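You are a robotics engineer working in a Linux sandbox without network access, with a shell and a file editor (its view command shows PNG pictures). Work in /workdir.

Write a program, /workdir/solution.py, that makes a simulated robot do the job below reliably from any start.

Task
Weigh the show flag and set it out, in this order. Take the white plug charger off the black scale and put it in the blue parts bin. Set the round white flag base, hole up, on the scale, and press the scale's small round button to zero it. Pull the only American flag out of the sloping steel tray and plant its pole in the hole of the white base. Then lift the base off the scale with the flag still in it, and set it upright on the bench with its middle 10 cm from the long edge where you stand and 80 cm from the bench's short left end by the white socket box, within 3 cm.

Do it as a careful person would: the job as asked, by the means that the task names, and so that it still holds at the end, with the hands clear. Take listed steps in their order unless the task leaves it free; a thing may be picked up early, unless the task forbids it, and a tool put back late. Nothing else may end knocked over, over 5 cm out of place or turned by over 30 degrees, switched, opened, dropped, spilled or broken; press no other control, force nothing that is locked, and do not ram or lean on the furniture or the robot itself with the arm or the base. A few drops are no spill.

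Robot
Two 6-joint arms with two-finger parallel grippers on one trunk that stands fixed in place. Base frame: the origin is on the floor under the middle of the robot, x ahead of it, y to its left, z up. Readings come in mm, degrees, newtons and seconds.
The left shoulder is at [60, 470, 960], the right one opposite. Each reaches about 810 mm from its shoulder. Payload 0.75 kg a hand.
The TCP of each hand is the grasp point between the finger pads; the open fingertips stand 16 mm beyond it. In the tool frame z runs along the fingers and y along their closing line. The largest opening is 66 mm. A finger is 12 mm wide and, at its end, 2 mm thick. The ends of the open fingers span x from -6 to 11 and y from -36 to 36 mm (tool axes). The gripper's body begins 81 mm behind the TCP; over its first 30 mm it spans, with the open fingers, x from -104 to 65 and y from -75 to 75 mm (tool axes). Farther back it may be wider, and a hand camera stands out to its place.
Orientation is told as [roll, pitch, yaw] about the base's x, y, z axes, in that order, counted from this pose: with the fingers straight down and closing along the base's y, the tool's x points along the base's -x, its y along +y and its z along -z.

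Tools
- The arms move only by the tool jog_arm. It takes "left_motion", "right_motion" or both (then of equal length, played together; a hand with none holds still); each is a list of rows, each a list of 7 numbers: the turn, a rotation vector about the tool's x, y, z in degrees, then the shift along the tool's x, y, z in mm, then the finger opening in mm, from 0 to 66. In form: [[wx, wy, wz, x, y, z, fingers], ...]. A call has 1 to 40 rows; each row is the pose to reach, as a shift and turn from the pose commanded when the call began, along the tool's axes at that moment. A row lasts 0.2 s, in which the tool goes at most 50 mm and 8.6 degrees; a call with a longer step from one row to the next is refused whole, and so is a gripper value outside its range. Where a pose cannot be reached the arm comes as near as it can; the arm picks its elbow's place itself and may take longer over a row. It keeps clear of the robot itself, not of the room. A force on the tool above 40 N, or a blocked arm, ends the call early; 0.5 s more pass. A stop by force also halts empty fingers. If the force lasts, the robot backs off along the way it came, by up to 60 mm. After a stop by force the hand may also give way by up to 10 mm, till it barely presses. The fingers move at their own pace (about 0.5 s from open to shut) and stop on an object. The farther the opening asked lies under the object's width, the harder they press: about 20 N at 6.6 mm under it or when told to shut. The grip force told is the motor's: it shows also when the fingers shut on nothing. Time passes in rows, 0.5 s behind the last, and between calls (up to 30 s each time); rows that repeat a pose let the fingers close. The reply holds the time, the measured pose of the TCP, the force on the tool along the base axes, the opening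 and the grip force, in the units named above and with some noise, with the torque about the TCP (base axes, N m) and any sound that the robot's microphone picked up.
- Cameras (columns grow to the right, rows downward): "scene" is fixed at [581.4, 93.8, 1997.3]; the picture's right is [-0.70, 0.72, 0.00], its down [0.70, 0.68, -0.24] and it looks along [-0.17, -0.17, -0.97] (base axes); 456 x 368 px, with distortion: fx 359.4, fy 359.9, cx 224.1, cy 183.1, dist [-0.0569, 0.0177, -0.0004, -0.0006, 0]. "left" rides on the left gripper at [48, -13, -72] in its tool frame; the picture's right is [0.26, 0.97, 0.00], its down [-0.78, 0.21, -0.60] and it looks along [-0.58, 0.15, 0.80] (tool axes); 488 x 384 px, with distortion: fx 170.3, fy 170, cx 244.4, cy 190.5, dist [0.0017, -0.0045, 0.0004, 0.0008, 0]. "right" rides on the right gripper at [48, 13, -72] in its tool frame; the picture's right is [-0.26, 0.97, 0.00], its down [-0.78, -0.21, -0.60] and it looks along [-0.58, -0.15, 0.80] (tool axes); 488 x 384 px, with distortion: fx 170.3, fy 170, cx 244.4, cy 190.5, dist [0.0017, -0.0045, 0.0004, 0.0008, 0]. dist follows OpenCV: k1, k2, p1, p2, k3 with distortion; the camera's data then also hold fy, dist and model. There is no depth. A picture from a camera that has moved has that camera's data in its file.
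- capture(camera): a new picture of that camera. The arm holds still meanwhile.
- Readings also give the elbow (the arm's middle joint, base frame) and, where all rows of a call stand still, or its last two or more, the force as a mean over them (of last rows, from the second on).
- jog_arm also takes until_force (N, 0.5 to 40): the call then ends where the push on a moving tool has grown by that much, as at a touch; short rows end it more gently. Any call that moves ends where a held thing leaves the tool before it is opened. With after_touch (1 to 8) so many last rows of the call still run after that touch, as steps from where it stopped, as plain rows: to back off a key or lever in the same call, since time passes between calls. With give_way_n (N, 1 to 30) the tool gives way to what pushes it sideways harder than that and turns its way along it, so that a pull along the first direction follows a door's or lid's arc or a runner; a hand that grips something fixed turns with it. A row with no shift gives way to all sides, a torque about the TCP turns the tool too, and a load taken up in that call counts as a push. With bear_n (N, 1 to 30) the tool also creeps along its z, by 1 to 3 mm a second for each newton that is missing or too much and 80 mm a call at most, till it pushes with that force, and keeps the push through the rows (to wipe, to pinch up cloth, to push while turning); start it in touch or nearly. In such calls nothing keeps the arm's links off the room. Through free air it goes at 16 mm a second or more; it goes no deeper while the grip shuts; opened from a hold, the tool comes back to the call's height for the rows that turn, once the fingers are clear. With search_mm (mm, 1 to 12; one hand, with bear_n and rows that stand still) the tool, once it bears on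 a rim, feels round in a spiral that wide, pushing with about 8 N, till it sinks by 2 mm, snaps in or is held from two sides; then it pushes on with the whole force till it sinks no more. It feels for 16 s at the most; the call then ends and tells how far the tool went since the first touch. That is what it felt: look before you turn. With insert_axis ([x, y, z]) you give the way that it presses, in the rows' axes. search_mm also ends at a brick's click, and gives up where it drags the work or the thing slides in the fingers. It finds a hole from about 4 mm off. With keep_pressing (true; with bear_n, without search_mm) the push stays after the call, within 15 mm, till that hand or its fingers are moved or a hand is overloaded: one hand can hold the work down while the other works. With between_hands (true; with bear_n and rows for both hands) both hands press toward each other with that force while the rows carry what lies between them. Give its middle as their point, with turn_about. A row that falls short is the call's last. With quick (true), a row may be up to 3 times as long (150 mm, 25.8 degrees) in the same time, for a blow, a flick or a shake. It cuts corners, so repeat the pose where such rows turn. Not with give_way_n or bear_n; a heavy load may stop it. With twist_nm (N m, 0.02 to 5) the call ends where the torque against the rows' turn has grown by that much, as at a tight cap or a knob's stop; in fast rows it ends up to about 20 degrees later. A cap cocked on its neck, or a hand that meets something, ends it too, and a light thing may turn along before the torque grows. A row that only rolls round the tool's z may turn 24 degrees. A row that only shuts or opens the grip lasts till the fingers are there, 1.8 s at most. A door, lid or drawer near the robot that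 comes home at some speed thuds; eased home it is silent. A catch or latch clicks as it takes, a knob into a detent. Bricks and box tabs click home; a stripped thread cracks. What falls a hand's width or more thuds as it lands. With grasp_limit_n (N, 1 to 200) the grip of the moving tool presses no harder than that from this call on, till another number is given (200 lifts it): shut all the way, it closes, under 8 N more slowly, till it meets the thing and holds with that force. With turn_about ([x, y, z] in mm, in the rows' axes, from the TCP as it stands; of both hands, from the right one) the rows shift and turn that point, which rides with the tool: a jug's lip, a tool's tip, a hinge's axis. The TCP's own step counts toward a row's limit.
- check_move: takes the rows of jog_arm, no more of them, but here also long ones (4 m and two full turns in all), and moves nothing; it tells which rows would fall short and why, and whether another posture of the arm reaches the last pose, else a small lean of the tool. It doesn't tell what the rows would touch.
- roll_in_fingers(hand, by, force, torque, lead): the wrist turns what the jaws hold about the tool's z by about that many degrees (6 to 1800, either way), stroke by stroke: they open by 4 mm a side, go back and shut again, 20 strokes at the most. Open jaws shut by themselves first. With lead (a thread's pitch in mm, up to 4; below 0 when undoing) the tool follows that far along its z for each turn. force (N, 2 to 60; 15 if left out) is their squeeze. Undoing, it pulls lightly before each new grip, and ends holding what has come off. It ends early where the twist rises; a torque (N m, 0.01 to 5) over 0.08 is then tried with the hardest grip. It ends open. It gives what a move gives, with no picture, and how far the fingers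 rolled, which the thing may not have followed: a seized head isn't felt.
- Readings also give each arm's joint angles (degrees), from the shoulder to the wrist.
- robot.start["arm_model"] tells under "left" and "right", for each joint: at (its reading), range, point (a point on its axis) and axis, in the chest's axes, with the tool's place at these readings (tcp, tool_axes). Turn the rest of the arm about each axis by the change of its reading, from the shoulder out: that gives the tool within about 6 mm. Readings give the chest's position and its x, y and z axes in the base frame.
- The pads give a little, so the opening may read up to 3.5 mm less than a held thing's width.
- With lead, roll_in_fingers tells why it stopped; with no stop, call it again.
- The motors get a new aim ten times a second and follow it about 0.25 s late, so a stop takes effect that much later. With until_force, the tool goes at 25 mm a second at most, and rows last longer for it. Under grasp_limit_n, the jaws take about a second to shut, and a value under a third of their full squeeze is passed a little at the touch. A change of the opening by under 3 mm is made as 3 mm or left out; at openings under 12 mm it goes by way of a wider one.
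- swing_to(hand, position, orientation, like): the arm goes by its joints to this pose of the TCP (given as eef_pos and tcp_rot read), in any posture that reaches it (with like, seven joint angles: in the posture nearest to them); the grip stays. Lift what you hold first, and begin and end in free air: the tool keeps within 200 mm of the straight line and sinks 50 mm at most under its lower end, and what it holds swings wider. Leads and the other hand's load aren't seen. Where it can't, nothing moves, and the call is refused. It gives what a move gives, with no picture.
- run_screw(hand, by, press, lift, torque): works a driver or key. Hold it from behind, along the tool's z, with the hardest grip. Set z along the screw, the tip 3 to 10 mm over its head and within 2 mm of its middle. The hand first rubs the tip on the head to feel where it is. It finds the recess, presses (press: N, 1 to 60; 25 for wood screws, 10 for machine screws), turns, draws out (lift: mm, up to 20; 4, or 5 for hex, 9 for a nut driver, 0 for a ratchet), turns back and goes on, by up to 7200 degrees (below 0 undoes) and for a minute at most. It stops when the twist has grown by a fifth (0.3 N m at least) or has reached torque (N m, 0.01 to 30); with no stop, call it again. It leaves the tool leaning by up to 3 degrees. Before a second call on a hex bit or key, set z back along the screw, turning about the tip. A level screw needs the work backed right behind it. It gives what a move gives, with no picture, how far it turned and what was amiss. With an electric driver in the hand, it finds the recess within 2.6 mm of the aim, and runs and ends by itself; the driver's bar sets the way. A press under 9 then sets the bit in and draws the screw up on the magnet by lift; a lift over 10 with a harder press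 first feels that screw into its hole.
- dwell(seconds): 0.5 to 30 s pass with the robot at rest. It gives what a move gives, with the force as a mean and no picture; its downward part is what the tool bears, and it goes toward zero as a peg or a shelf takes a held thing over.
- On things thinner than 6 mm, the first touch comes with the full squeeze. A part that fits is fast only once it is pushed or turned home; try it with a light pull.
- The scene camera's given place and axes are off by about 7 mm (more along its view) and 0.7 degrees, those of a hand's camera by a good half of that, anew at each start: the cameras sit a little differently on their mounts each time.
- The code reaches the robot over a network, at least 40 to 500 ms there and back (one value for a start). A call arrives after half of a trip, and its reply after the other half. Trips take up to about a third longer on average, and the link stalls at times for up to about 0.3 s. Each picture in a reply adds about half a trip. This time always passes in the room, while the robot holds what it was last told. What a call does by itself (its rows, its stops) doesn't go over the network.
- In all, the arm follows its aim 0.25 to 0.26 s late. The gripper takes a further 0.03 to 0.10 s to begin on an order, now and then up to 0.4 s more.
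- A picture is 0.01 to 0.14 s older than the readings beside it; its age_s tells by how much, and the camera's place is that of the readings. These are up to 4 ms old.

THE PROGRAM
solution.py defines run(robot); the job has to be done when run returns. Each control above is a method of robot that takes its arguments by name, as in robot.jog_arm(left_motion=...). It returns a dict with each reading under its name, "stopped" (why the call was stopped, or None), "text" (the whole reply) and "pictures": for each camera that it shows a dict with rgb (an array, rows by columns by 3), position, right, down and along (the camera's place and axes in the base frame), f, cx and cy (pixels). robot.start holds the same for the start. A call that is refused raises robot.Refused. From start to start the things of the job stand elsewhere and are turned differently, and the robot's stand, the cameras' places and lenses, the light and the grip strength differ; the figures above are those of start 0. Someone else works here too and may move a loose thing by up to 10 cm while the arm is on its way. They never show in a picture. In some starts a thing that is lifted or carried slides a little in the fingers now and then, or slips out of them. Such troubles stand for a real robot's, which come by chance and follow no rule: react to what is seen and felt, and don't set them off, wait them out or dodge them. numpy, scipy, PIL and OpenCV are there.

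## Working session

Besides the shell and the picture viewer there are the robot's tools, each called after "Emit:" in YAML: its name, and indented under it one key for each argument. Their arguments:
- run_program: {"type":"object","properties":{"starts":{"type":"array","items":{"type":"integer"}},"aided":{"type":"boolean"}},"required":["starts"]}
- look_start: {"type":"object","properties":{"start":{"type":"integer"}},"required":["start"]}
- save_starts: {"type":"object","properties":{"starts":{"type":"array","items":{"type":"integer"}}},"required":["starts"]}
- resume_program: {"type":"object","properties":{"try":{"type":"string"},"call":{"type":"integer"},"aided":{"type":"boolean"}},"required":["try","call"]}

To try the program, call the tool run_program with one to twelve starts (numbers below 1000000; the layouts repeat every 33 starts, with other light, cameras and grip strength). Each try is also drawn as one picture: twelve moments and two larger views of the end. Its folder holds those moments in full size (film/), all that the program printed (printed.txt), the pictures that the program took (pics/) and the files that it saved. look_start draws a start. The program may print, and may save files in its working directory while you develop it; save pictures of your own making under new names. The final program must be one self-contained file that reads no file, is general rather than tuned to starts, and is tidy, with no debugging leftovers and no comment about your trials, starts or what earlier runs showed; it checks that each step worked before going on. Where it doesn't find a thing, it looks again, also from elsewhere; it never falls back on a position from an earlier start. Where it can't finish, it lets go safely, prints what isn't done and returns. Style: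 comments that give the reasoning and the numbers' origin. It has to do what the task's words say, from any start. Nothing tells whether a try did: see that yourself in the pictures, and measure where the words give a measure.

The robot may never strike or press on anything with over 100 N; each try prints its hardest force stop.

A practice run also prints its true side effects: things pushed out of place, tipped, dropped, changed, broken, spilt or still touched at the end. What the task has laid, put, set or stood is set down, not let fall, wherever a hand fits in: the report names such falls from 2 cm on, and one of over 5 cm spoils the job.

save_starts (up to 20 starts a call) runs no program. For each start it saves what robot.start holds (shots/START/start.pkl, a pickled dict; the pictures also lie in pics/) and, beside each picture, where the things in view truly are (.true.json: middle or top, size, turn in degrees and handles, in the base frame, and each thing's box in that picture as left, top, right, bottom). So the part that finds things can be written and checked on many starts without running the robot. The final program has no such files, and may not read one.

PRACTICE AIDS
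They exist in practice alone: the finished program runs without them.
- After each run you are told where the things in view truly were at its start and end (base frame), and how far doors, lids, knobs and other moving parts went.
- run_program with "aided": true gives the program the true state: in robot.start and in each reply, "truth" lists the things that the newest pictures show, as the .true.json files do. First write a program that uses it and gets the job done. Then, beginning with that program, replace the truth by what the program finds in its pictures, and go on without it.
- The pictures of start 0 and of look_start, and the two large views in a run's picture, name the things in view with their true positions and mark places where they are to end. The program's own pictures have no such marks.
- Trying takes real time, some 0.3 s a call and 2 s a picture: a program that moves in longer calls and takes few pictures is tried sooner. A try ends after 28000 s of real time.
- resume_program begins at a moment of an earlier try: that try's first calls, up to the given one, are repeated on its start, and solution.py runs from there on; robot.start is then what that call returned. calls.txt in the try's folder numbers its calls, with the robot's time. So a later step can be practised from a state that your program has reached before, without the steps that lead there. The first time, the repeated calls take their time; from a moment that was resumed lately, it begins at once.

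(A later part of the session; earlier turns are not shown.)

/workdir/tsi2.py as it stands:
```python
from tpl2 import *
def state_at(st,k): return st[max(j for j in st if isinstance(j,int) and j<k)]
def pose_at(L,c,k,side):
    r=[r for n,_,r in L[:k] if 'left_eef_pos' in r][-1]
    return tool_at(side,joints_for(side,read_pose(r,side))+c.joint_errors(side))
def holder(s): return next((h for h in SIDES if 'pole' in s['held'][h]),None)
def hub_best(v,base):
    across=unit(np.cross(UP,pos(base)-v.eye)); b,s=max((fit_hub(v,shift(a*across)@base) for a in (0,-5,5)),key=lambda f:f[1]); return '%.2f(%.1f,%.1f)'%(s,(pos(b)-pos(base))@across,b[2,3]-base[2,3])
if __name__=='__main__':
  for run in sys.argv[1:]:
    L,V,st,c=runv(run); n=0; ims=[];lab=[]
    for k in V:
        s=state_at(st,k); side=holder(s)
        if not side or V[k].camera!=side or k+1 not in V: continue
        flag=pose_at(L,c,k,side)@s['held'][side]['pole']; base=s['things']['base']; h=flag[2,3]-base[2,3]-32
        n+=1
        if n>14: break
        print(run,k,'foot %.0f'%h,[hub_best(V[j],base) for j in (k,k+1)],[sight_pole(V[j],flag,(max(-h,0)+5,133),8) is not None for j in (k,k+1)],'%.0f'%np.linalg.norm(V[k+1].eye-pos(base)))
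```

Emit:
run_program:
  starts: [17,21,25,29,30,31,32]
  aided: true

```text
start 17: the program ran to its end; ended at 466 s after 194 calls; force stops 0; side effects: none; picture: runs/031_start17/film.png
truly, at the start (base frame, mm): plug charger middle [598.0, 70.0, 820.0], turned 90.0 degrees; parts bin middle [455.0, 221.0, 822.0], turned 103.0 degrees; flag desk stand middle [617.0, -126.0, 806.0], turned -108.0 degrees; kitchen scale pan top [626.0, 50.0, 808.0], turned -90.0 degrees; kitchen scale tare button middle [522.0, -5.0, 809.0], slid to -0.0 (shut 0.0, open 2.0); small american flag middle [589.0, -430.0, 1082.0], turned -57.0 degrees; white stand's hole top [617.0, -126.0, 797.0], turned -108.0 degrees; demo bench top [760.0, 10.0, 790.0], turned 90.0 degrees; degreaser spray trigger middle [447.0, 634.0, 1015.0], turned to -0.0 degrees (shut 0.0, open 20.0); degreaser spray middle [460.0, 600.0, 925.0], turned -70.0 degrees; sponge bowl middle [460.0, 425.0, 815.0], turned 90.0 degrees; washer middle [426.0, 237.0, 795.0], turned -167.0 degrees
truly, at the end (base frame, mm): plug charger middle [451.0, 233.0, 809.0], turned 108.0 degrees; parts bin middle [455.0, 221.0, 822.0], turned 103.0 degrees; flag desk stand middle [483.0, -106.0, 806.0], turned -112.0 degrees; kitchen scale pan top [626.0, 50.0, 808.0], turned -90.0 degrees; kitchen scale tare button middle [522.0, -5.0, 809.0], slid to -0.0 (shut 0.0, open 2.0); small american flag middle [486.0, -112.0, 937.0], turned 22.0 degrees; white stand's hole top [483.0, -106.0, 797.0], turned -112.0 degrees; demo bench top [760.0, 10.0, 790.0], turned 90.0 degrees
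truly, parts that move: kitchen scale tare button slides from 0 (shut) to 2 (open) mm: -0 at the start, -0 to 1.8 on the way, -0 at the end; degreaser spray trigger turns from 0 (shut) to 20 (open) degrees: -0 at the start, -0 to -0 on the way, -0 at the end; turntable plate turns from 0 (shut) to 360 (open) degrees: 0.3 at the start, 0.3 to 0.3 on the way, 0.3 at the end
== [60] survey
white 1738
== [79] charger_to_bin
== [100] base_to_scale
   [110] heard: click
zero -0.04427416
zero 0.7708668
== [118] zero_scale
 pull -0 pull 6 pull 13 pull 20 pull 27   foot 1 -0.0   foot 1 -0.5
   sight base [-3.05 -0.3 ] foot [0.11 0.06] rise -0.4 hi -0.1 dist 154 cross 85  -0.6 0.3/-3.4>-8.4  -0.3 -0.5/-19.9>-23.1
   deep 0 [array([ 0.44, -0.39, 23.69]), array([ 1.14, -0.19, 22.66])]
== [168] plant_flag
goal miss [-1.32 -0.75  0.  ]
== [192] set_out
The job is done.
calls 194 pics 55 cpu 16

start 21: the program ran to its end; ended at 439 s after 187 calls; force stops 0; side effects: none; picture: runs/031_start21/film.png
truly, at the start (base frame, mm): plug charger middle [527.0, 20.0, 820.0], turned 90.0 degrees; parts bin middle [460.0, 199.0, 822.0], turned 116.0 degrees; flag desk stand middle [448.0, -218.0, 806.0], turned -17.0 degrees; kitchen scale pan top [555.0, 0.0, 808.0], turned -90.0 degrees; kitchen scale tare button middle [451.0, -55.0, 809.0], slid to -0.0 (shut 0.0, open 2.0); small american flag middle [539.0, -480.0, 1082.0], turned -57.0 degrees; white stand's hole top [448.0, -218.0, 797.0], turned -17.0 degrees; demo bench top [710.0, -40.0, 790.0], turned 90.0 degrees; degreaser spray trigger middle [397.0, 584.0, 1015.0], turned to -0.0 degrees (shut 0.0, open 20.0); degreaser spray middle [410.0, 550.0, 925.0], turned -70.0 degrees; sponge bowl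 middle [410.0, 375.0, 815.0], turned 90.0 degrees; flag cloth middle [500.0, -528.0, 1110.0], its own corners [[541.0, -486.0, 1093.0], [463.0, -561.0, 1035.0], [428.0, -497.0, 1094.0], [540.0, -510.0, 1191.0]], 41% lying open; display turntable plug middle [605.0, 579.0, 880.0], turned 0.0 degrees
truly, at the end (base frame, mm): plug charger middle [455.0, 211.0, 810.0], turned 93.0 degrees; parts bin middle [460.0, 199.0, 822.0], turned 116.0 degrees; flag desk stand middle [433.0, -154.0, 806.0], turned 66.0 degrees; kitchen scale pan top [555.0, 0.0, 808.0], turned -90.0 degrees; kitchen scale tare button middle [451.0, -55.0, 809.0], slid to -0.0 (shut 0.0, open 2.0); small american flag middle [435.0, -160.0, 937.0], turned 10.0 degrees; white stand's hole top [433.0, -154.0, 797.0], turned 66.0 degrees; demo bench top [710.0, -40.0, 790.0], turned 90.0 degrees; degreaser spray middle [410.0, 550.0, 925.0], turned -70.0 degrees; flag cloth middle [448.0, -208.0, 969.0], its own corners [[439.0, -160.0, 949.0], [466.0, -255.0, 895.0], [384.0, -242.0, 939.0], [441.0, -166.0, 1050.0]], 48% lying open
truly, parts that move: kitchen scale tare button slides from 0 (shut) to 2 (open) mm: -0 at the start, -0 to 2 on the way, -0 at the end; degreaser spray trigger turns from 0 (shut) to 20 (open) degrees: -0 at the start, -0 to -0 on the way, -0 at the end; turntable plate turns from 0 (shut) to 360 (open) degrees: 0.3 at the start, 0.3 to 0.3 on the way, 0.3 at the end
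== [60] survey
white 1831
== [79] charger_to_bin
== [103] base_to_scale
   [111] heard: click
zero 0.94956243
== [116] zero_scale
 pull -0 pull 8 pull 16 pull 22 pull 30   foot 1 2.0   foot 1 -1.1
   sight base [-0.16 -3.97] foot [-1.02 -0.27] rise -0.4 hi 1.3 dist 167 cross 91  -0.3 -0.5/0.3>0.4
   sight base [0.38 0.27] foot [ 0.08 -0.37] rise -0.1 hi 1.1 dist 167 cross 93  1.1 0.2/-2.4>-6.3  -0.2 0.6/-18.5>-23.3
   deep 1 [array([-0.19,  0.67, 24.06]), array([ 0.08, -0.91, 23.55])]
== [169] plant_flag
goal miss [-1.6   1.62  0.  ]
== [185] set_out
The job is done.
calls 187 pics 56 cpu 13

start 25: the program ran to its end; ended at 617 s after 223 calls; force stops 0; side effects: none; picture: runs/031_start25/film.png
truly, at the start (base frame, mm): plug charger middle [533.0, 20.0, 820.0], turned 90.0 degrees; parts bin middle [463.0, 193.0, 822.0], turned -115.0 degrees; flag desk stand middle [602.0, -235.0, 806.0], turned 67.0 degrees; kitchen scale pan top [561.0, 0.0, 808.0], turned -90.0 degrees; kitchen scale tare button middle [457.0, -55.0, 809.0], slid to -0.0 (shut 0.0, open 2.0); small american flag middle [539.0, -480.0, 1082.0], turned -57.0 degrees; white stand's hole top [602.0, -235.0, 797.0], turned 67.0 degrees; demo bench top [710.0, -40.0, 790.0], turned 90.0 degrees; degreaser spray middle [410.0, 550.0, 925.0], turned -70.0 degrees; sponge bowl middle [410.0, 375.0, 815.0], turned 90.0 degrees; flag cloth middle [500.0, -528.0, 1110.0], its own corners [[541.0, -486.0, 1093.0], [463.0, -561.0, 1035.0], [428.0, -497.0, 1094.0], [540.0, -510.0, 1191.0]], 41% lying open; display turntable plug middle [605.0, 579.0, 880.0], turned 0.0 degrees
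truly, at the end (base frame, mm): plug charger middle [457.0, 171.0, 825.0], turned -114.0 degrees; parts bin middle [466.0, 187.0, 822.0], turned -114.0 degrees; flag desk stand middle [437.0, -154.0, 806.0], turned 71.0 degrees; kitchen scale pan top [561.0, 0.0, 808.0], turned -90.0 degrees; kitchen scale tare button middle [457.0, -55.0, 809.0], slid to -0.0 (shut 0.0, open 2.0); small american flag middle [440.0, -160.0, 937.0], turned 10.0 degrees; white stand's hole top [437.0, -154.0, 797.0], turned 71.0 degrees; demo bench top [710.0, -40.0, 790.0], turned 90.0 degrees; degreaser spray middle [410.0, 550.0, 925.0], turned -70.0 degrees; flag cloth middle [453.0, -207.0, 969.0], its own corners [[444.0, -159.0, 949.0], [471.0, -254.0, 896.0], [389.0, -241.0, 939.0], [446.0, -165.0, 1050.0]], 47% lying open
truly, parts that move: kitchen scale tare button slides from 0 (shut) to 2 (open) mm: -0 at the start, -0 to 2 on the way, -0 at the end; degreaser spray trigger turns from 0 (shut) to 20 (open) degrees: -0 at the start, -0 to -0 on the way, -0 at the end; turntable plate turns from 0 (shut) to 360 (open) degrees: 0.4 at the start, 0.4 to 0.4 on the way, 0.4 at the end
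== [63] survey
   look_for charger
Setback: the charger has been moved.
white 929
== [123] charger_to_bin
== [143] base_to_scale
   [150] heard: click
zero 0.9553825
== [155] zero_scale
 pull -0 pull 8 pull 16 pull 26   foot 1 -1.0   foot 1 -5.0
   sight base [-1.82 -2.7 ] foot [-4.35 -0.5 ] rise 4.1 hi -1.0 dist 178 cross 93  0.9 0.1/-0.8>-5.9  1.6 0.9/-19.5>-23.1  2.6 2.7/-20.3>-23.1
   deep 2 [array([-0.67, -1.  , 22.75]), array([ 1.26, -1.65, 21.42])]
== [204] plant_flag
goal miss [1.44 0.88 0.  ]
== [220] set_out
The job is done.
calls 223 pics 61 cpu 22

start 29: the program ran to its end; ended at 620 s after 234 calls; force stops 1, the hardest at 40 N; side effects: scale was pushed out of place; screw bin was pushed out of place; picture: runs/031_start29/film.png
truly, at the start (base frame, mm): plug charger middle [530.0, 7.0, 820.0], turned 90.0 degrees; parts bin middle [480.0, 137.0, 822.0], turned -90.0 degrees; flag desk stand middle [507.0, -175.0, 806.0], turned -177.0 degrees; kitchen scale pan top [558.0, -13.0, 808.0], turned -90.0 degrees; kitchen scale tare button middle [454.0, -68.0, 809.0], slid to -0.0 (shut 0.0, open 2.0); small american flag middle [589.0, -530.0, 1082.0], turned -57.0 degrees; white stand's hole top [507.0, -175.0, 797.0], turned -177.0 degrees; demo bench top [760.0, -90.0, 790.0], turned 90.0 degrees; degreaser spray trigger middle [447.0, 534.0, 1015.0], turned to -0.0 degrees (shut 0.0, open 20.0); degreaser spray middle [460.0, 500.0, 925.0], turned -70.0 degrees; flag cloth middle [550.0, -578.0, 1110.0], its own corners [[591.0, -536.0, 1093.0], [513.0, -611.0, 1035.0], [478.0, -547.0, 1094.0], [590.0, -560.0, 1191.0]], 41% lying open; sponge bowl middle [460.0, 325.0, 815.0], turned 90.0 degrees
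truly, at the end (base frame, mm): plug charger middle [485.0, 215.0, 814.0], turned 68.0 degrees; parts bin middle [477.0, 213.0, 822.0], turned -90.0 degrees; flag desk stand middle [518.0, -207.0, 806.0], turned -127.0 degrees; kitchen scale pan top [551.0, 80.0, 808.0], turned -90.0 degrees; kitchen scale tare button middle [447.0, 25.0, 809.0], slid to -0.0 (shut 0.0, open 2.0); small american flag middle [589.0, -530.0, 1082.0], turned -57.0 degrees; white stand's hole top [518.0, -207.0, 797.0], turned -127.0 degrees; demo bench top [760.0, -90.0, 790.0], turned 90.0 degrees; flag cloth middle [550.0, -578.0, 1110.0], its own corners [[591.0, -536.0, 1093.0], [513.0, -611.0, 1035.0], [478.0, -547.0, 1094.0], [590.0, -560.0, 1191.0]], 41% lying open; degreaser spray middle [460.0, 500.0, 925.0], turned -70.0 degrees
truly, parts that move: kitchen scale tare button slides from 0 (shut) to 2 (open) mm: -0 at the start, -0 to -0 on the way, -0 at the end; degreaser spray trigger turns from 0 (shut) to 20 (open) degrees: -0 at the start, -0 to -0 on the way, -0 at the end; turntable plate turns from 0 (shut) to 360 (open) degrees: 0.3 at the start, 0.3 to 0.3 on the way, 0.3 at the end
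   [53] left hand out of reach, approached as far as the arm can: row 8 (row 8: the arm would meet the robot's body; short by 6.0 mm and 4.0 degrees)
Setback: left arm: left hand out of reach, approached as far as the arm can.
== [118] survey
white 2079
== [138] charger_to_bin
Setback: the fingers shut to 11 mm, not on the base.
   look_for base
Setback: the base has been moved.
Setback: the fingers shut to 9 mm, not on the base.
   look_for base
   look_for scale
Setback: the scale has been moved.
   look_for scale
Setback: the scale has been moved.
   [211] STOP stopped in row 4 (right hand): the force on the tool passed its limit at 40 N (the readings are from after the
   look_for base
Setback: the base has been moved.
Not done: setting the base on the scale; zeroing the scale; planting the flag in the base; setting the base with the flag at its place on the bench.
calls 234 pics 80 cpu 21

start 30: the program ran to its end; ended at 198 s after 75 calls; force stops 0; side effects: none; picture: runs/031_start30/film.png
truly, at the start (base frame, mm): plug charger middle [499.0, -30.0, 820.0], turned 90.0 degrees; parts bin middle [473.0, 151.0, 822.0], turned -104.0 degrees; flag desk stand middle [649.0, -199.0, 806.0], turned -161.0 degrees; kitchen scale pan top [527.0, -50.0, 808.0], turned -90.0 degrees; kitchen scale tare button middle [423.0, -105.0, 809.0], slid to -0.0 (shut 0.0, open 2.0); small american flag middle [589.0, -530.0, 1082.0], turned -57.0 degrees; white stand's hole top [649.0, -199.0, 797.0], turned -161.0 degrees; demo bench top [760.0, -90.0, 790.0], turned 90.0 degrees; degreaser spray trigger middle [447.0, 535.0, 1015.0], turned to -0.0 degrees (shut 0.0, open 20.0); degreaser spray middle [460.0, 500.0, 925.0], turned -70.0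 degrees; flag cloth middle [550.0, -577.0, 1110.0], its own corners [[592.0, -536.0, 1093.0], [514.0, -611.0, 1035.0], [478.0, -547.0, 1094.0], [590.0, -560.0, 1191.0]], 41% lying open; sponge bowl middle [460.0, 325.0, 815.0], turned 90.0 degrees
truly, at the end (base frame, mm): plug charger middle [499.0, -30.0, 820.0], turned 90.0 degrees; parts bin middle [473.0, 151.0, 822.0], turned -104.0 degrees; flag desk stand middle [649.0, -199.0, 806.0], turned -161.0 degrees; kitchen scale pan top [527.0, -50.0, 808.0], turned -90.0 degrees; small american flag middle [589.0, -530.0, 1082.0], turned -57.0 degrees; white stand's hole top [649.0, -199.0, 797.0], turned -161.0 degrees; demo bench top [760.0, -90.0, 790.0], turned 90.0 degrees; flag cloth middle [550.0, -577.0, 1110.0], its own corners [[592.0, -536.0, 1093.0], [514.0, -611.0, 1035.0], [478.0, -547.0, 1094.0], [590.0, -560.0, 1191.0]], 41% lying open; degreaser spray middle [460.0, 500.0, 925.0], turned -70.0 degrees
truly, parts that move: kitchen scale tare button slides from 0 (shut) to 2 (open) mm: -0 at the start, -0 to -0 on the way, -0 at the end; degreaser spray trigger turns from 0 (shut) to 20 (open) degrees: -0 at the start, -0 to -0 on the way, -0 at the end; turntable plate turns from 0 (shut) to 360 (open) degrees: 0.3 at the start, 0.3 to 0.3 on the way, 0.3 at the end
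== [59] survey
Setback: no arm can move the charger from where it is.
Setback: no arm can move the charger from where it is.
Setback: no arm can move the charger from where it is.
Setback: no arm can move the charger from where it is.
Setback: no arm can move the charger from where it is.
Setback: no arm can move the charger from where it is.
Not done: putting the charger into the bin; setting the base on the scale; zeroing the scale; planting the flag in the base; setting the base with the flag at its place on the bench.
calls 75 pics 30 cpu 22

start 31: the program ran to its end; ended at 505 s after 191 calls; force stops 0; side effects: none; picture: runs/031_start31/film.png
truly, at the start (base frame, mm): plug charger middle [480.0, 85.0, 820.0], turned 90.0 degrees; parts bin middle [420.0, 223.0, 822.0], turned 94.0 degrees; flag desk stand middle [440.0, -210.0, 806.0], turned 26.0 degrees; kitchen scale pan top [508.0, 65.0, 808.0], turned -90.0 degrees; kitchen scale tare button middle [404.0, 10.0, 809.0], slid to -0.0 (shut 0.0, open 2.0); small american flag middle [539.0, -480.0, 1082.0], turned -57.0 degrees; white stand's hole top [440.0, -210.0, 797.0], turned 26.0 degrees; demo bench top [710.0, -40.0, 790.0], turned 90.0 degrees; degreaser spray trigger middle [397.0, 584.0, 1015.0], turned to -0.0 degrees (shut 0.0, open 20.0); degreaser spray middle [410.0, 550.0, 925.0], turned -70.0 degrees; flag cloth middle [500.0, -528.0, 1110.0], its own corners [[541.0, -486.0, 1093.0], [463.0, -561.0, 1035.0], [428.0, -497.0, 1094.0], [540.0, -510.0, 1191.0]], 41% lying open; sponge bowl middle [410.0, 375.0, 815.0], turned 90.0 degrees
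truly, at the end (base frame, mm): plug charger middle [413.0, 236.0, 809.0], turned 94.0 degrees; parts bin middle [420.0, 223.0, 822.0], turned 95.0 degrees; flag desk stand middle [436.0, -153.0, 806.0], turned 65.0 degrees; kitchen scale pan top [508.0, 65.0, 808.0], turned -90.0 degrees; kitchen scale tare button middle [404.0, 10.0, 809.0], slid to -0.0 (shut 0.0, open 2.0); small american flag middle [438.0, -159.0, 937.0], turned 5.0 degrees; white stand's hole top [436.0, -153.0, 797.0], turned 65.0 degrees; demo bench top [710.0, -40.0, 790.0], turned 90.0 degrees; degreaser spray middle [410.0, 550.0, 925.0], turned -70.0 degrees; flag cloth middle [447.0, -208.0, 970.0], its own corners [[443.0, -159.0, 949.0], [461.0, -258.0, 896.0], [380.0, -238.0, 940.0], [444.0, -165.0, 1050.0]], 48% lying open
truly, parts that move: kitchen scale tare button slides from 0 (shut) to 2 (open) mm: -0 at the start, -0 to 2 on the way, -0 at the end; degreaser spray trigger turns from 0 (shut) to 20 (open) degrees: -0 at the start, -0 to -0 on the way, -0 at the end; turntable plate turns from 0 (shut) to 360 (open) degrees: 0.3 at the start, 0.3 to 0.3 on the way, 0.3 at the end
== [63] survey
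white 1671
== [86] charger_to_bin
== [108] base_to_scale
   [118] heard: click
zero 0.6925698
zero 0.9040771
== [125] zero_scale
 pull -0 pull 8 pull 15 pull 23 pull 31   foot 1 0.0   foot 1 -0.5
   sight base [-1.81  0.39] foot [ 0.16 -0.51] rise 0.1 hi 0.5 dist 167 cross 89  -0.0 -0.3/-1.3>-5.5  -0.1 0.6/-19.2>-23.8
   deep 1 [array([-0.45,  0.43, 23.75]), array([-0.4 , -0.65, 22.98])]
== [171] plant_flag
goal miss [-0.93  2.7   0.  ]
== [189] set_out
The job is done.
calls 191 pics 55 cpu 13

start 32: the program ran to its end; ended at 460 s after 202 calls; force stops 0; side effects: none; picture: runs/031_start32/film.png
truly, at the start (base frame, mm): plug charger middle [480.0, 155.0, 820.0], turned 90.0 degrees; parts bin middle [432.0, 307.0, 822.0], turned 87.0 degrees; flag desk stand middle [478.0, -119.0, 806.0], turned 21.0 degrees; kitchen scale pan top [508.0, 135.0, 808.0], turned -90.0 degrees; kitchen scale tare button middle [404.0, 80.0, 809.0], slid to -0.0 (shut 0.0, open 2.0); small american flag middle [539.0, -380.0, 1082.0], turned -57.0 degrees; white stand's hole top [478.0, -119.0, 797.0], turned 21.0 degrees; demo bench top [710.0, 60.0, 790.0], turned 90.0 degrees; degreaser spray trigger middle [397.0, 684.0, 1015.0], turned to -0.0 degrees (shut 0.0, open 20.0); degreaser spray middle [410.0, 650.0, 925.0], turned -70.0 degrees; flag cloth middle [500.0, -428.0, 1110.0], its own corners [[541.0, -386.0, 1093.0], [463.0, -461.0, 1035.0], [428.0, -397.0, 1094.0], [540.0, -410.0, 1191.0]], 41% lying open; sponge bowl middle [410.0, 475.0, 815.0], turned 90.0 degrees; washer middle [408.0, 330.0, 795.0], turned 177.0 degrees; nut middle [453.0, 328.0, 798.0], turned 177.0 degrees
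truly, at the end (base frame, mm): plug charger middle [431.0, 321.0, 811.0], turned 88.0 degrees; parts bin middle [432.0, 307.0, 822.0], turned 87.0 degrees; flag desk stand middle [437.0, -59.0, 806.0], turned -4.0 degrees; kitchen scale pan top [508.0, 135.0, 808.0], turned -90.0 degrees; kitchen scale tare button middle [404.0, 80.0, 809.0], slid to -0.0 (shut 0.0, open 2.0); small american flag middle [441.0, -64.0, 937.0], turned 31.0 degrees; white stand's hole top [437.0, -59.0, 797.0], turned -4.0 degrees; demo bench top [710.0, 60.0, 790.0], turned 90.0 degrees; sponge bowl middle [410.0, 475.0, 815.0], turned 90.0 degrees
truly, parts that move: kitchen scale tare button slides from 0 (shut) to 2 (open) mm: -0 at the start, -0 to 2 on the way, -0 at the end; degreaser spray trigger turns from 0 (shut) to 20 (open) degrees: -0 at the start, -0 to -0 on the way, -0 at the end; turntable plate turns from 0 (shut) to 360 (open) degrees: 0.3 at the start, 0.3 to 0.3 on the way, 0.3 at the end
== [59] survey
white 1860
== [79] charger_to_bin
   look_for base
Setback: the base has been moved.
== [111] base_to_scale
   [118] heard: click
zero 0.9410163
== [123] zero_scale
 pull 0 pull 8 pull 15 pull 23   foot 1 -0.9   foot 1 0.1
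   sight base [ 1.26 -0.55] foot [0.82 0.77] rise 0.1 hi -1.5 dist 185 cross 89  0.7 -0.1/-2.1>-5.2  0.4 -0.1/-19.2>-18.3  2.4 1.2/-18.2>-22.9
   deep 2 [array([-0.15,  0.63, 22.45]), array([ 0.89, -0.64, 20.35])]
== [177] plant_flag
goal miss [ 3.49 -4.09  0.  ]
== [200] set_out
The job is done.
calls 202 pics 59 cpu 15
```

View /workdir/runs/031_start29/film.png

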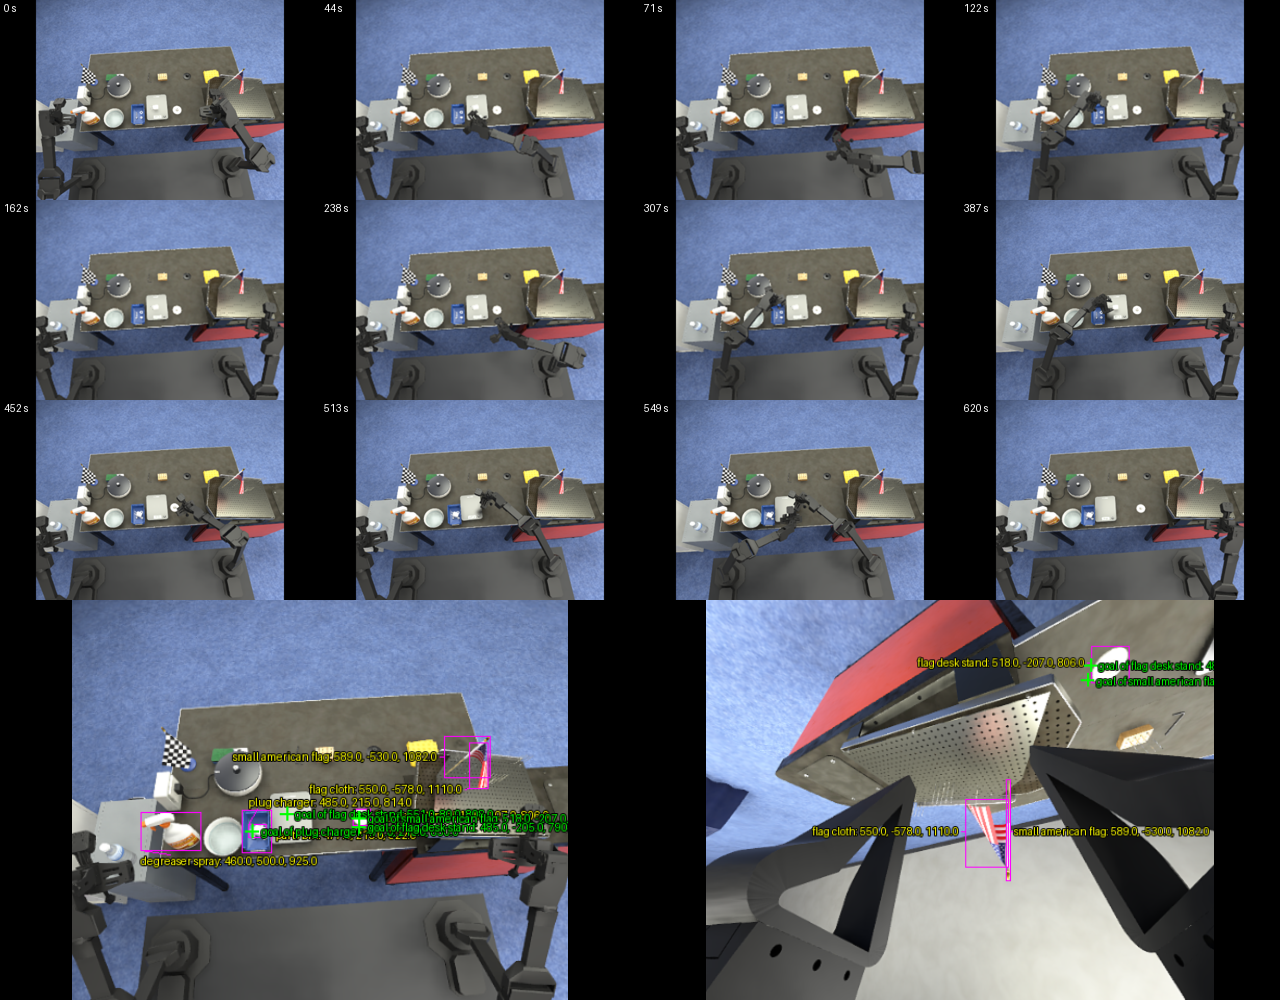

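```bash
cd /workdir && cat S.py vw.py tl.py; cat src/35_find.py
```

```text
"""dev: load the source parts into one namespace"""
import glob
for _f in sorted(glob.glob('/workdir/src/[0-9]*.py')):
    exec(compile(open(_f).read(),_f,'exec'))
import common as C, pickle, time
from sheet import sheet
np.set_printoptions(precision=2,suppress=True,linewidth=200)
def true_things(T):
    """poses of the things from a truth dict name->entry"""
    o={}
    if 'demo bench' in T:
        b=T['demo bench']['top']; o['bench']=shift([b[0]-375,b[1]+685,790.])
    if 'kitchen scale pan' in T:
        t=T['kitchen scale pan']; o['scale']=shift([*t['top'][:2],790])@turn('z',t['yaw']+90)@shift([-18,0,0])
    if 'plug charger' in T:
        t=T['plug charger']; o['charger']=shift(np.array(t['centre'])-[0,0,12])@turn('z',t['yaw'])@shift([-8.5,0,0])
    if 'flag desk stand' in T:
        t=T['flag desk stand']; o['base']=shift(np.array(t['centre'])-[0,0,16])
    if 'parts bin' in T:
        t=T['parts bin']; o['bin']=shift([*t['centre'][:2],790])@turn('z',t['yaw']+90)
    return o
def layout(s):
    o=true_things(C.truth(s)); o['flag']=o['bench']@TRAY@shift([0,0,-SOCKET_DEPTH])@turn('z',-155); return o
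def log_views(L):
    """(index, View) of all pictures in a log"""
    last=L[0][2]; V=[(0,View(c,p,last)) for c,p in last['pictures'].items()]
    for i,(nm,k,r) in enumerate(L[1:],1):
        if nm=='capture': V.append((i,View(k['camera'],r['pictures'][k['camera']],last)))
        elif 'left_eef_pos' in r: last=r
    return V
def tdict(r):
    T={}
    for t in r.get('truth',[]):
        if t['name']=='flag cloth' and t['centre'][2]<1000: continue
        T.setdefault(t['name'],t)
    return T
def show(views,grid,out,cols=4,k=1):
    ims=[]
    for v in views:
        c=v.look_up(grid); im=np.nan_to_num(np.exp(c)-8).clip(0,255); im=(255*(im/255)**.7).astype(np.uint8)[::-1,::-1]
        ims.append(np.ascontiguousarray(cv2.resize(im,None,fx=k,fy=k,interpolation=cv2.INTER_CUBIC)))
    sheet(ims,cols,out)
from S import *
import sys,glob
def runv(run):
    d=sorted(glob.glob(f'/workdir/runs/{run}*'))[0]; L=pickle.load(open(d+'/log.pkl','rb')); st=pickle.load(open(d+'/states.pkl','rb')) if glob.glob(d+'/states.pkl') else {}
    V=dict(log_views(L)[3:]); c=Calibration()
    if st: c.errors=list(st.values())[-1]['err']
    c.place(list(V.values())); return L,V,st,c
if __name__=='__main__':
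    L,V,st,c=runv(sys.argv[1]); a,b=int(sys.argv[2]),int(sys.argv[3]); ks=[k for k in V if a<=k<=b]
    sheet([V[k].rgb for k in ks],4,'v/a.png',['%d %s'%(k,V[k].camera) for k in ks])
from tsi2 import *
def listing(run,a,b):
    L,V,st,c=runv(run)
    for k in range(a,min(b+1,len(L))):
        n,arg,r=L[k]
        if n=='capture':
            T=tdict(r); print(k,'capture',arg['camera'],{x[:8]:T[x]['centre'] for x in ('flag desk stand','plug charger','small american flag') if x in T}); continue
        side='left' if 'left_motion' in arg or arg.get('hand')=='left' else 'right'
        s=st.get(k,st.get(k-1)); P=pose_at(L,c,k+1,side)
        print(k,n,side,len(arg.get(side+'_motion',[])),'t %.0f'%r['t'],pos(P).round(1),'z',P[:3,2].round(2),'gap',r[side+'_finger_gap'],'J',read_joints(r,side).round(0),{h:(P@p)[:3,3].round(1).tolist() for h,p in s['held'][side].items() if h!='cloth'})
if __name__=='__main__': listing(sys.argv[1],int(sys.argv[2]),int(sys.argv[3]))
# ---------------------------------------------------------------------------------------------
# Finding the things by their outlines
# ---------------------------------------------------------------------------------------------

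def slab(length, width, rounding, *heights, middle=0.0):
    """Points round a rectangle with rounded corners (or a circle), at each of these heights."""
    angles = np.radians(np.arange(7.5, 360, 15))
    ring = np.c_[np.cos(angles), np.sin(angles)]
    ring = rounding * ring + np.sign(ring) * (np.array([length, width]) / 2 - rounding) + [middle, 0]
    return np.vstack([np.c_[ring, np.full(len(ring), float(z))] for z in heights])


@dataclass
class Appearance:
    """What tells a thing from its surroundings in a picture."""

    tone: object        # the quality of colour in which it differs from them
    parts: list         # convex parts, the whole first: their points, and +1 if they are higher in tone, 0 if either way
    face: float         # the height of the outline that is seen from straight above
    yaws: np.ndarray    # the ways it may be turned
    slack: float = 0.5  # how well its edges keep to the outline


APPEARANCES = {
    # The scale is black, but where it mirrors a lamp it is lighter than the bench. Its rim is bevelled.
    "scale": Appearance(lightness, [(np.vstack([slab(222, 172, 20, 3), slab(217, 167, 20, SCALE_HEIGHT)]), 0),
                                    (slab(25, 61, 1, SCALE_HEIGHT, middle=DISPLAY[0]), 1)],
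                        SCALE_HEIGHT, np.arange(-60, 61, 3), 1.5),
    "charger": Appearance(lightness, [(slab(42, 36, 5, 3, 23), 1)], 23, np.arange(0, 180, 10)),
    "base": Appearance(lightness, [(slab(71, 71, 35.5, 4.5), 1)], 4.5, np.zeros(1)),
    "bin": Appearance(blueness, [(np.vstack([slab(140, 90, 2, 0), slab(146, 98, 6, 64)]), 1)], 64, np.arange(0, 180, 3)),
}


def silhouette(points, eye, count):
    """Even steps round the outline of a convex part as an eye sees it, and the outward directions."""
    nearest = np.clip(eye, points.min(0), points.max(0)) - eye      # looking this way, all of it lies ahead
    axes = np.linalg.svd([nearest])[2]
    rays = (points - eye) @ axes.T
    corners = points[cv2.convexHull(np.float32(rays[:, 1:] / rays[:, :1]), returnPoints=False)[:, 0]]
    sides = np.roll(corners, -1, 0) - corners
    lengths = np.linalg.norm(sides, axis=1)
    marks = (np.arange(count) + 0.5) / count * lengths.sum()
    k = np.searchsorted(np.cumsum(lengths), marks)
    spots = corners[k] + sides[k] * (1 - (np.cumsum(lengths)[k] - marks) / lengths[k])[:, None]
    outward = unit(np.cross(sides[k], spots - eye))
    return spots, outward * np.sign((outward * (spots - points.mean(0))).sum(1))[:, None]


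def pixel_size(view, points):
    """How many mm of a level surface one pixel covers there, in the worse direction."""
    rays = points - view.eye
    return (rays * rays).sum(-1) / np.maximum(-rays[..., 2], 1) / view.focal[0]


def likely_poses(look, views, area, floor, count=4):
    """The places within an area where the edges seen from above best follow the thing's outline."""
    step = 2.5
    reach = int(max(np.linalg.norm(points[:, :2], axis=1).max() for points, _ in look.parts) / step) + 2
    grid = level_grid(*(np.array(area) + [-reach * step, reach * step]), floor + look.face, step)
    edges, weights = 0, 1e-3
    for view in views:
        slope = np.array(np.gradient(cv2.GaussianBlur(look.tone(view.look_up(grid)), (5, 5), 1)))
        weight = np.isfinite(slope).all(0) / (4 + pixel_size(view, grid) ** 2)
        edges = edges + np.nan_to_num(slope / (np.hypot(*slope) + 0.04)) * weight      # any clear edge counts alike
        weights = weights + weight
    scores = []
    for yaw in look.yaws:
        kernel = np.zeros((2, 2 * reach + 1, 2 * reach + 1))
        for points, sign in look.parts:
            spots, outward = silhouette(apply(turn("z", yaw), points), 5000 * UP, 60)
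            for (i, j), normal in zip(np.round(spots[:, :2] / step).astype(int) + reach, outward[:, :2]):
                kernel[:, i, j] -= (sign or -1) * normal
        scores.append(sum(cv2.filter2D(edges[k] / weights, -1, kernel[k]) for k in (0, 1))[reach:-reach, reach:-reach])
    best = np.max(scores, 0)
    peaks = np.argwhere(best == maximum_filter(best, 9))
    return [shift([*grid[i + reach, j + reach, :2], floor]) @ turn("z", look.yaws[np.argmax([s[i, j] for s in scores])])
            for i, j in sorted(peaks, key=lambda ij: -best[tuple(ij)])[:count]]


def likely_leans(views, scale, count=3):
    """The same for a base that has been dropped, and rests aslant with its disc across the scale's edge."""
    edge, outward = silhouette(slab(217, 167, 20, SCALE_HEIGHT), 5000 * UP, 180)
    poses = np.vstack([scale @ shift(edge) @ swivel(np.degrees(np.arcsin(SCALE_HEIGHT / slope)) * np.cross(UP, outward))
                       @ shift((slope - 35.5) * outward) for slope in range(36, 72, 3)])
    inner, outer = (apply(poses, slab(width, width, width / 2, 4.5)) for width in (65, 79))
    steps = np.array([lightness(view.look_up(inner) - view.look_up(outer)) for view in views])
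    return list(poses[np.argsort(-np.nan_to_num(np.clip(steps, 0, 0.5)).sum((0, 2)))[:count]])


def edge_offsets(view, tone, pose, points, sign, search):
    """Looks across a convex part's outline for its edge, up to search mm to either side.

    Returns rows of a point on the outline, the outward direction, how far out the edge was found
    (NaN if not at all) and the size of a pixel there; none for what the view does not show.
    """
    spots, outward = silhouette(points, pos(inverse(pose) @ view.pose), 48 if np.ptp(points) < 100 else 96)
    spots, outward = apply(pose, spots), outward @ pose[:3, :3].T
    size = 1 / np.linalg.norm(view.project(spots + outward)[0] - view.project(spots)[0], axis=1)
    across = np.arange(-1, 1.001, 1 / 16) * (search + 2 * size[:, None])
    samples = spots[:, None] + across[..., None] * outward[:, None]
    drop = (tone(view.look_up(samples - 0.7 * size[:, None, None] * outward[:, None]))
            - tone(view.look_up(samples + 0.7 * size[:, None, None] * outward[:, None])))
    seen = np.isfinite(drop[:, 10:-10]).all(1) & (size < 5)
    drop = np.nan_to_num(sign * drop if sign else np.abs(drop))
    # Of several edges the nearer one is preferred; its place is the middle of the drop's peak.
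    peak = np.argmax(np.minimum(drop, 0.5 + 0.1 * drop) * np.hanning(45)[6:-6], axis=1)[:, None]
    height, place = np.take_along_axis(drop, peak, 1), np.take_along_axis(across, peak, 1)
    mass = np.maximum(drop - height / 2, 1e-9) * (np.abs(across - place) < 2 * size[:, None]) + 1e-12
    offset = np.where(height[:, 0] > 0.06, (mass * across).sum(1) / mass.sum(1), np.nan)
    return np.c_[spots, outward, offset, size][seen]


def robust_fit(effect, offset, noise, stiffness, search):
    """The change that explains most offsets (NaN for none), and each one's miss in units of its noise."""
    change = np.zeros(len(stiffness))
    for spread in np.geomspace(2 * search, 1.5, 6):
        miss = np.nan_to_num((offset - effect @ change) / noise, nan=1e9)
        weight = 1 / noise ** 2 / (1 + (miss / spread) ** 2) ** 2
        change = np.linalg.solve(effect.T @ (effect * weight[:, None]) + np.diag(stiffness),
                                 effect.T @ (weight * np.nan_to_num(offset)))
    return change, miss


def fit_outline(look, views, pose, searches=(6, 3, 1.5)):
    """Shifts and turns a thing on its support till its outlines lie on edges in the sharpest views.

    Also tells the share of the outline that then does, for its worst part; NaN if too little is in sight.
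    """
    views = sorted((view for view in views if view.sees(apply(pose, look.parts[0][0])).mean() > 0.1),
                   key=lambda view: pixel_size(view, pos(pose)))[:8]
    for search in searches:
        parts = [np.vstack([np.zeros((0, 8))] + [edge_offsets(view, look.tone, pose, *part, search) for view in views])
                 for part in look.parts]
        if len(parts[0]) < 20:
            return pose, np.nan
        parts = [part for part in parts if len(part) >= 20]
        spots, outward, offset, size = (np.vstack(parts)[:, k] for k in (slice(0, 3), slice(3, 6), 6, 7))
        # Unknowns: x, y, the turn (as mm at 50 mm), and how far blur and bloom widen every outline.
        effect = np.c_[outward[:, :2], np.cross(spots - pos(pose), outward)[:, 2] / 50, size]
        noise = np.hypot(look.slack, 0.4 * size)
        change, miss = robust_fit(effect, offset, noise, [0.1, 0.1, 1, 5], search)
        pose = shift([*change[:2], 0]) @ pose @ turn("z", np.degrees(change[2] / 50) * (len(look.yaws) > 1))
    owner = np.repeat(np.arange(len(parts)), [len(part) for part in parts])
    return pose, (np.bincount(owner, (np.abs(miss) < 1.5) / noise ** 2) / np.bincount(owner, 1 / noise ** 2)).min()


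def trim_bench(views, bench):
    """The bench's corner to about 2 mm, from its thin white edging in steep views; or None."""
    offsets = np.arange(-60, 61.0)
    corner = []
    for across, along, span in ((0, 1, (-900, -20)), (1, 0, (20, 730))):
        points = np.zeros((60, len(offsets), 3))
        points[..., across], points[..., along] = offsets, np.linspace(*span, 60)[:, None]
        points = apply(bench, points)
        profile = np.zeros(len(offsets))
        for view in views:
            light = lightness(view.look_up(points))
            ridge = light - np.maximum(np.roll(light, 7, 1), np.roll(light, -7, 1))
            profile += np.nan_to_num(np.clip(ridge, 0, 0.5) * (pixel_size(view, points) < 5)).sum(0)
        best = 8 + int(np.argmax(profile[8:-8]))
        if profile[best] < 1 + 2 * np.median(profile):
            return None
        corner.append(offsets[best])
    return bench @ shift([corner[0] + 6, corner[1] - 6, 0])     # the top begins inside the edging


def white_area(view, grid):
    """How many cells of a 1 mm grid in the blue bin show a white thing, leaving aside parts under 21 mm wide."""
    colours = view.look_up(grid)
    blue, light = blueness(colours), lightness(colours)
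    white = (blue < np.nanmedian(blue) - 0.25) & (light > np.nanmedian(light))
    return cv2.morphologyEx(np.uint8(white), cv2.MORPH_OPEN, cv2.getStructuringElement(cv2.MORPH_ELLIPSE, (21, 21))).sum()


def zero_likeness(view, scale):
    """How well the scale's display matches "0 g": the correlation with a ring that has nothing before it.

    The writing is centred, so with more digits none of them stands at this place.
    """
    display = replace(APPEARANCES["scale"], parts=APPEARANCES["scale"].parts[1:], slack=0.5)
    refined, share = fit_outline(display, [view], scale)
    scale, step, play = refined if share > 0.5 else scale, 0.5, 5
    grid = level_grid((-9.5, 12.5), (-1, 25), 0, step)
    ring = np.abs(np.hypot((grid[..., 0] - 1.5) / 6.3, (grid[..., 1] - 8) / 3.8) - 1) < 0.24
    model = cv2.GaussianBlur(np.float32(ring), (0, 0), 1.5)[play:-play, play:-play]
    light = lightness(view.sample(view.log_rgb, view.project(apply(scale @ shift(DISPLAY), grid))[0], 0.0))
    return cv2.matchTemplate(-light, model, cv2.TM_CCOEFF_NORMED).max()


def best_line(scores, shares, slant):
    """The straight line down an image that gathers the highest score, and that score.

    shares tells how far down each row lies, from 0 to 1. The line is given as each row's column,
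    counted from the middle; from end to end it crosses slant columns at most.
    """
    limit = scores.shape[1] // 2
    ends = np.array([pair for pair in itertools.product(range(-limit, limit + 1), repeat=2)
                     if abs(pair[0] - pair[1]) <= slant])
    columns = ends[:, :1] * (1 - shares) + ends[:, 1:] * shares
    totals = np.nan_to_num(scores)[np.arange(len(scores)), np.round(columns).astype(int) + limit].mean(1)
    return columns[totals >= totals.max() - 0.02 * np.ptp(totals)].mean(0), totals.max()


def pole_and_sides(view, points, across):
    """The colours at a two-dimensional array of points, and just beside a pole there on either side."""
    beside = POLE_WIDTH / 2 + 2 * np.linalg.norm(points - view.eye, axis=-1, keepdims=True) / view.focal[0]
    return [view.look_up(points + k * beside * across) for k in (0, -1, 1)]


def sight_pole(view, flag, span, search):
    """Where a view shows the bare pole between two heights, within search mm of its expected place.

    Returns the direction across the pole in that view and two points on it, or None.
    """
    heights = np.arange(*span, 2.0)
    heights = heights[view.sees(apply(flag, heights[:, None] * UP))]
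    if len(heights) < 6:
        return None
    spine, shares = apply(flag, heights[:, None] * UP), (heights - heights[0]) / np.ptp(heights)
    across = unit(np.cross(flag[:3, 2], spine[0] - view.eye))

    def strip(step, limit):
        return spine[:, None] + np.arange(-limit, limit + 1)[:, None] * step * across

    # First roughly, as yellower and mostly lighter than what is beside it; then finely by its two edges.
    middle, *sides = pole_and_sides(view, strip(0.7, int(search / 0.7)), across)
    contrast = yellowness(middle - sides) + 0.2 * np.clip(lightness(middle - sides), 0, 0.5)
    columns, share = best_line(np.clip(contrast.min(0) / 0.14, 0, 1), shares, 0.2 * np.ptp(heights))
    if share < 0.42:        # chance lines score about 0.1, and seldom over 0.3
        return None
    spine = spine + 0.7 * columns[:, None] * across
    points, half_pixel = strip(0.08, 15), 0.6 * view.project(spine[0])[1] / view.focal[0] * across
    edges = [np.linalg.norm(view.look_up(points + rim + half_pixel) - view.look_up(points + rim - half_pixel), axis=-1)
             for rim in (POLE_WIDTH / 2 * across, -POLE_WIDTH / 2 * across)]
    columns, _ = best_line(sum(edge / (edge.max(1, keepdims=True) + 0.1) for edge in edges), shares, np.ptp(heights))
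    return across, (spine + 0.08 * columns[:, None] * across)[[0, -1]]


def fit_pole(views, flag, span, search, lean):
    """The flag's pose from views of its pole, and the number of views that show it.

    It is expected within search mm and about lean degrees; what the views leave open stays as it was.
    """
    for reach in (search, 3):
        sightings = [seen for view in views if (seen := sight_pole(view, flag, span, reach))]
        # Unknowns: the sideways shift at the span's two ends, in the flag's own x and y.
        # A sighting is good to 0.4 mm, which sets the weight of what was expected.
        expected = np.array([[1, 1] / np.float64(search), [1, -1] / np.radians(lean * np.diff(span))])
        effect, offset = [0.4 * np.kron(expected, np.eye(2))], [np.zeros(4)]
        for across, points in sightings:
            across, points = across @ flag[:3, :3], apply(inverse(flag), points)
            share = (points[:, 2:] - span[0]) / (span[1] - span[0])
            effect.append(np.c_[(1 - share) * across[:2], share * across[:2]])
            offset.append(points @ across)
        shifts = np.linalg.lstsq(np.vstack(effect), np.concatenate(offset), rcond=None)[0]
        low, high = np.c_[shifts.reshape(2, 2), span]
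        flag = flag @ shift(low) @ swivel(np.degrees(np.cross(UP, unit(high - low)))) @ shift(-span[0] * UP)
    return flag, len(sightings)


def fit_hub(view, base):
    """Shifts the base across a view till its outlines lie on edges; tells the share of them that then do.

    Those of disc, hub and hole all count, since glare may wash out any of them.
    """
    across = unit(np.cross(UP, pos(base) - view.eye))
    parts = ((slab(71, 71, 35.5, 0, 6), 1), (np.vstack([slab(26, 26, 13, 7), slab(19, 19, 9.5, HUB_HEIGHT)]), 0),
             (slab(HOLE_WIDTH, HOLE_WIDTH, HOLE_WIDTH / 2, HUB_HEIGHT), -1))
    for search in (6, 2, 1):
        edges = [edge_offsets(view, brightness, base, points, sign, search) for points, sign in parts]
        owner = np.repeat(np.eye(3), [len(part) for part in edges], 0)
        outward, offset, size = (np.vstack(edges)[:, k] for k in (slice(3, 6), 6, 7))
        # Unknowns: the shift sideways and upward, and how far blur and bloom widen each outline.
        effect = np.c_[outward @ across, outward[:, 2], owner * size[:, None]]
        noise = np.hypot(0.15, 0.3 * size) * (owner @ [1.5, 1, 2])
        change, miss = robust_fit(effect, offset, noise, [0.01, 0.01, 3, 3, 3], 2 * search)
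        base = shift(change[0] * across + change[1] * UP) @ base
    shares = owner.T @ (np.abs(miss) < 1.5) / np.maximum(owner.sum(0), 12)
    return base, shares @ [0.4, 0.4, 0.2]       # any dark speck passes for the hole


def sight_hub(view, base):
    """The ray from the camera to the middle of the hub's top, if that is within 10 mm of its place; or None."""
    across = unit(np.cross(UP, pos(base) - view.eye))
    base, share = max((fit_hub(view, shift(aside * across) @ base) for aside in (0, -5, 5)), key=lambda fit: fit[1])
    return pos(base) + HUB_HEIGHT * UP - view.eye if share > 0.42 else None     # false fits stay under 0.4


def foot_height(view, flag):
    """How far up the flag's own axis a view shows the pole to begin, or NaN.

    From there on the colour is more like the pole's, as seen just above, than like that beside it.
    """
    heights = np.arange(-40, 30, 0.5)
    sight = unit(pos(flag) - view.eye)
    across = unit(np.cross(flag[:3, 2], sight))
    points = apply(flag, heights[:, None] * UP)[:, None] + np.outer([-0.8, 0, 0.8], across)
    middle, one, other = (np.stack([3 * yellowness(colours), blueness(colours), 0.7 * lightness(colours)], -1).mean(1)
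                          for colours in pole_and_sides(view, points, across))
    seen = np.flatnonzero(np.isfinite(middle + one + other).all(1))
    if len(seen) < 40:
        return np.nan
    unlike_pole = np.linalg.norm(middle - np.median(middle[seen[-24:]], 0), axis=1)
    unlike_sides = np.minimum(*(np.linalg.norm(middle - side, axis=1) for side in (one, other)))
    evidence = ((unlike_sides - unlike_pole) / (unlike_sides + unlike_pole + 0.1))[seen]
    start = int(np.argmax(np.cumsum(evidence[::-1])[::-1]))
    if start < 6 or evidence[start:].mean() < 0.2:
        return np.nan
    steepness = abs(sight @ flag[:3, 2])        # seen aslant, the round end seems to reach farther
    return heights[seen[start]] + 0.7 * POLE_WIDTH / 2 * steepness / np.sqrt(1 - steepness ** 2)
```

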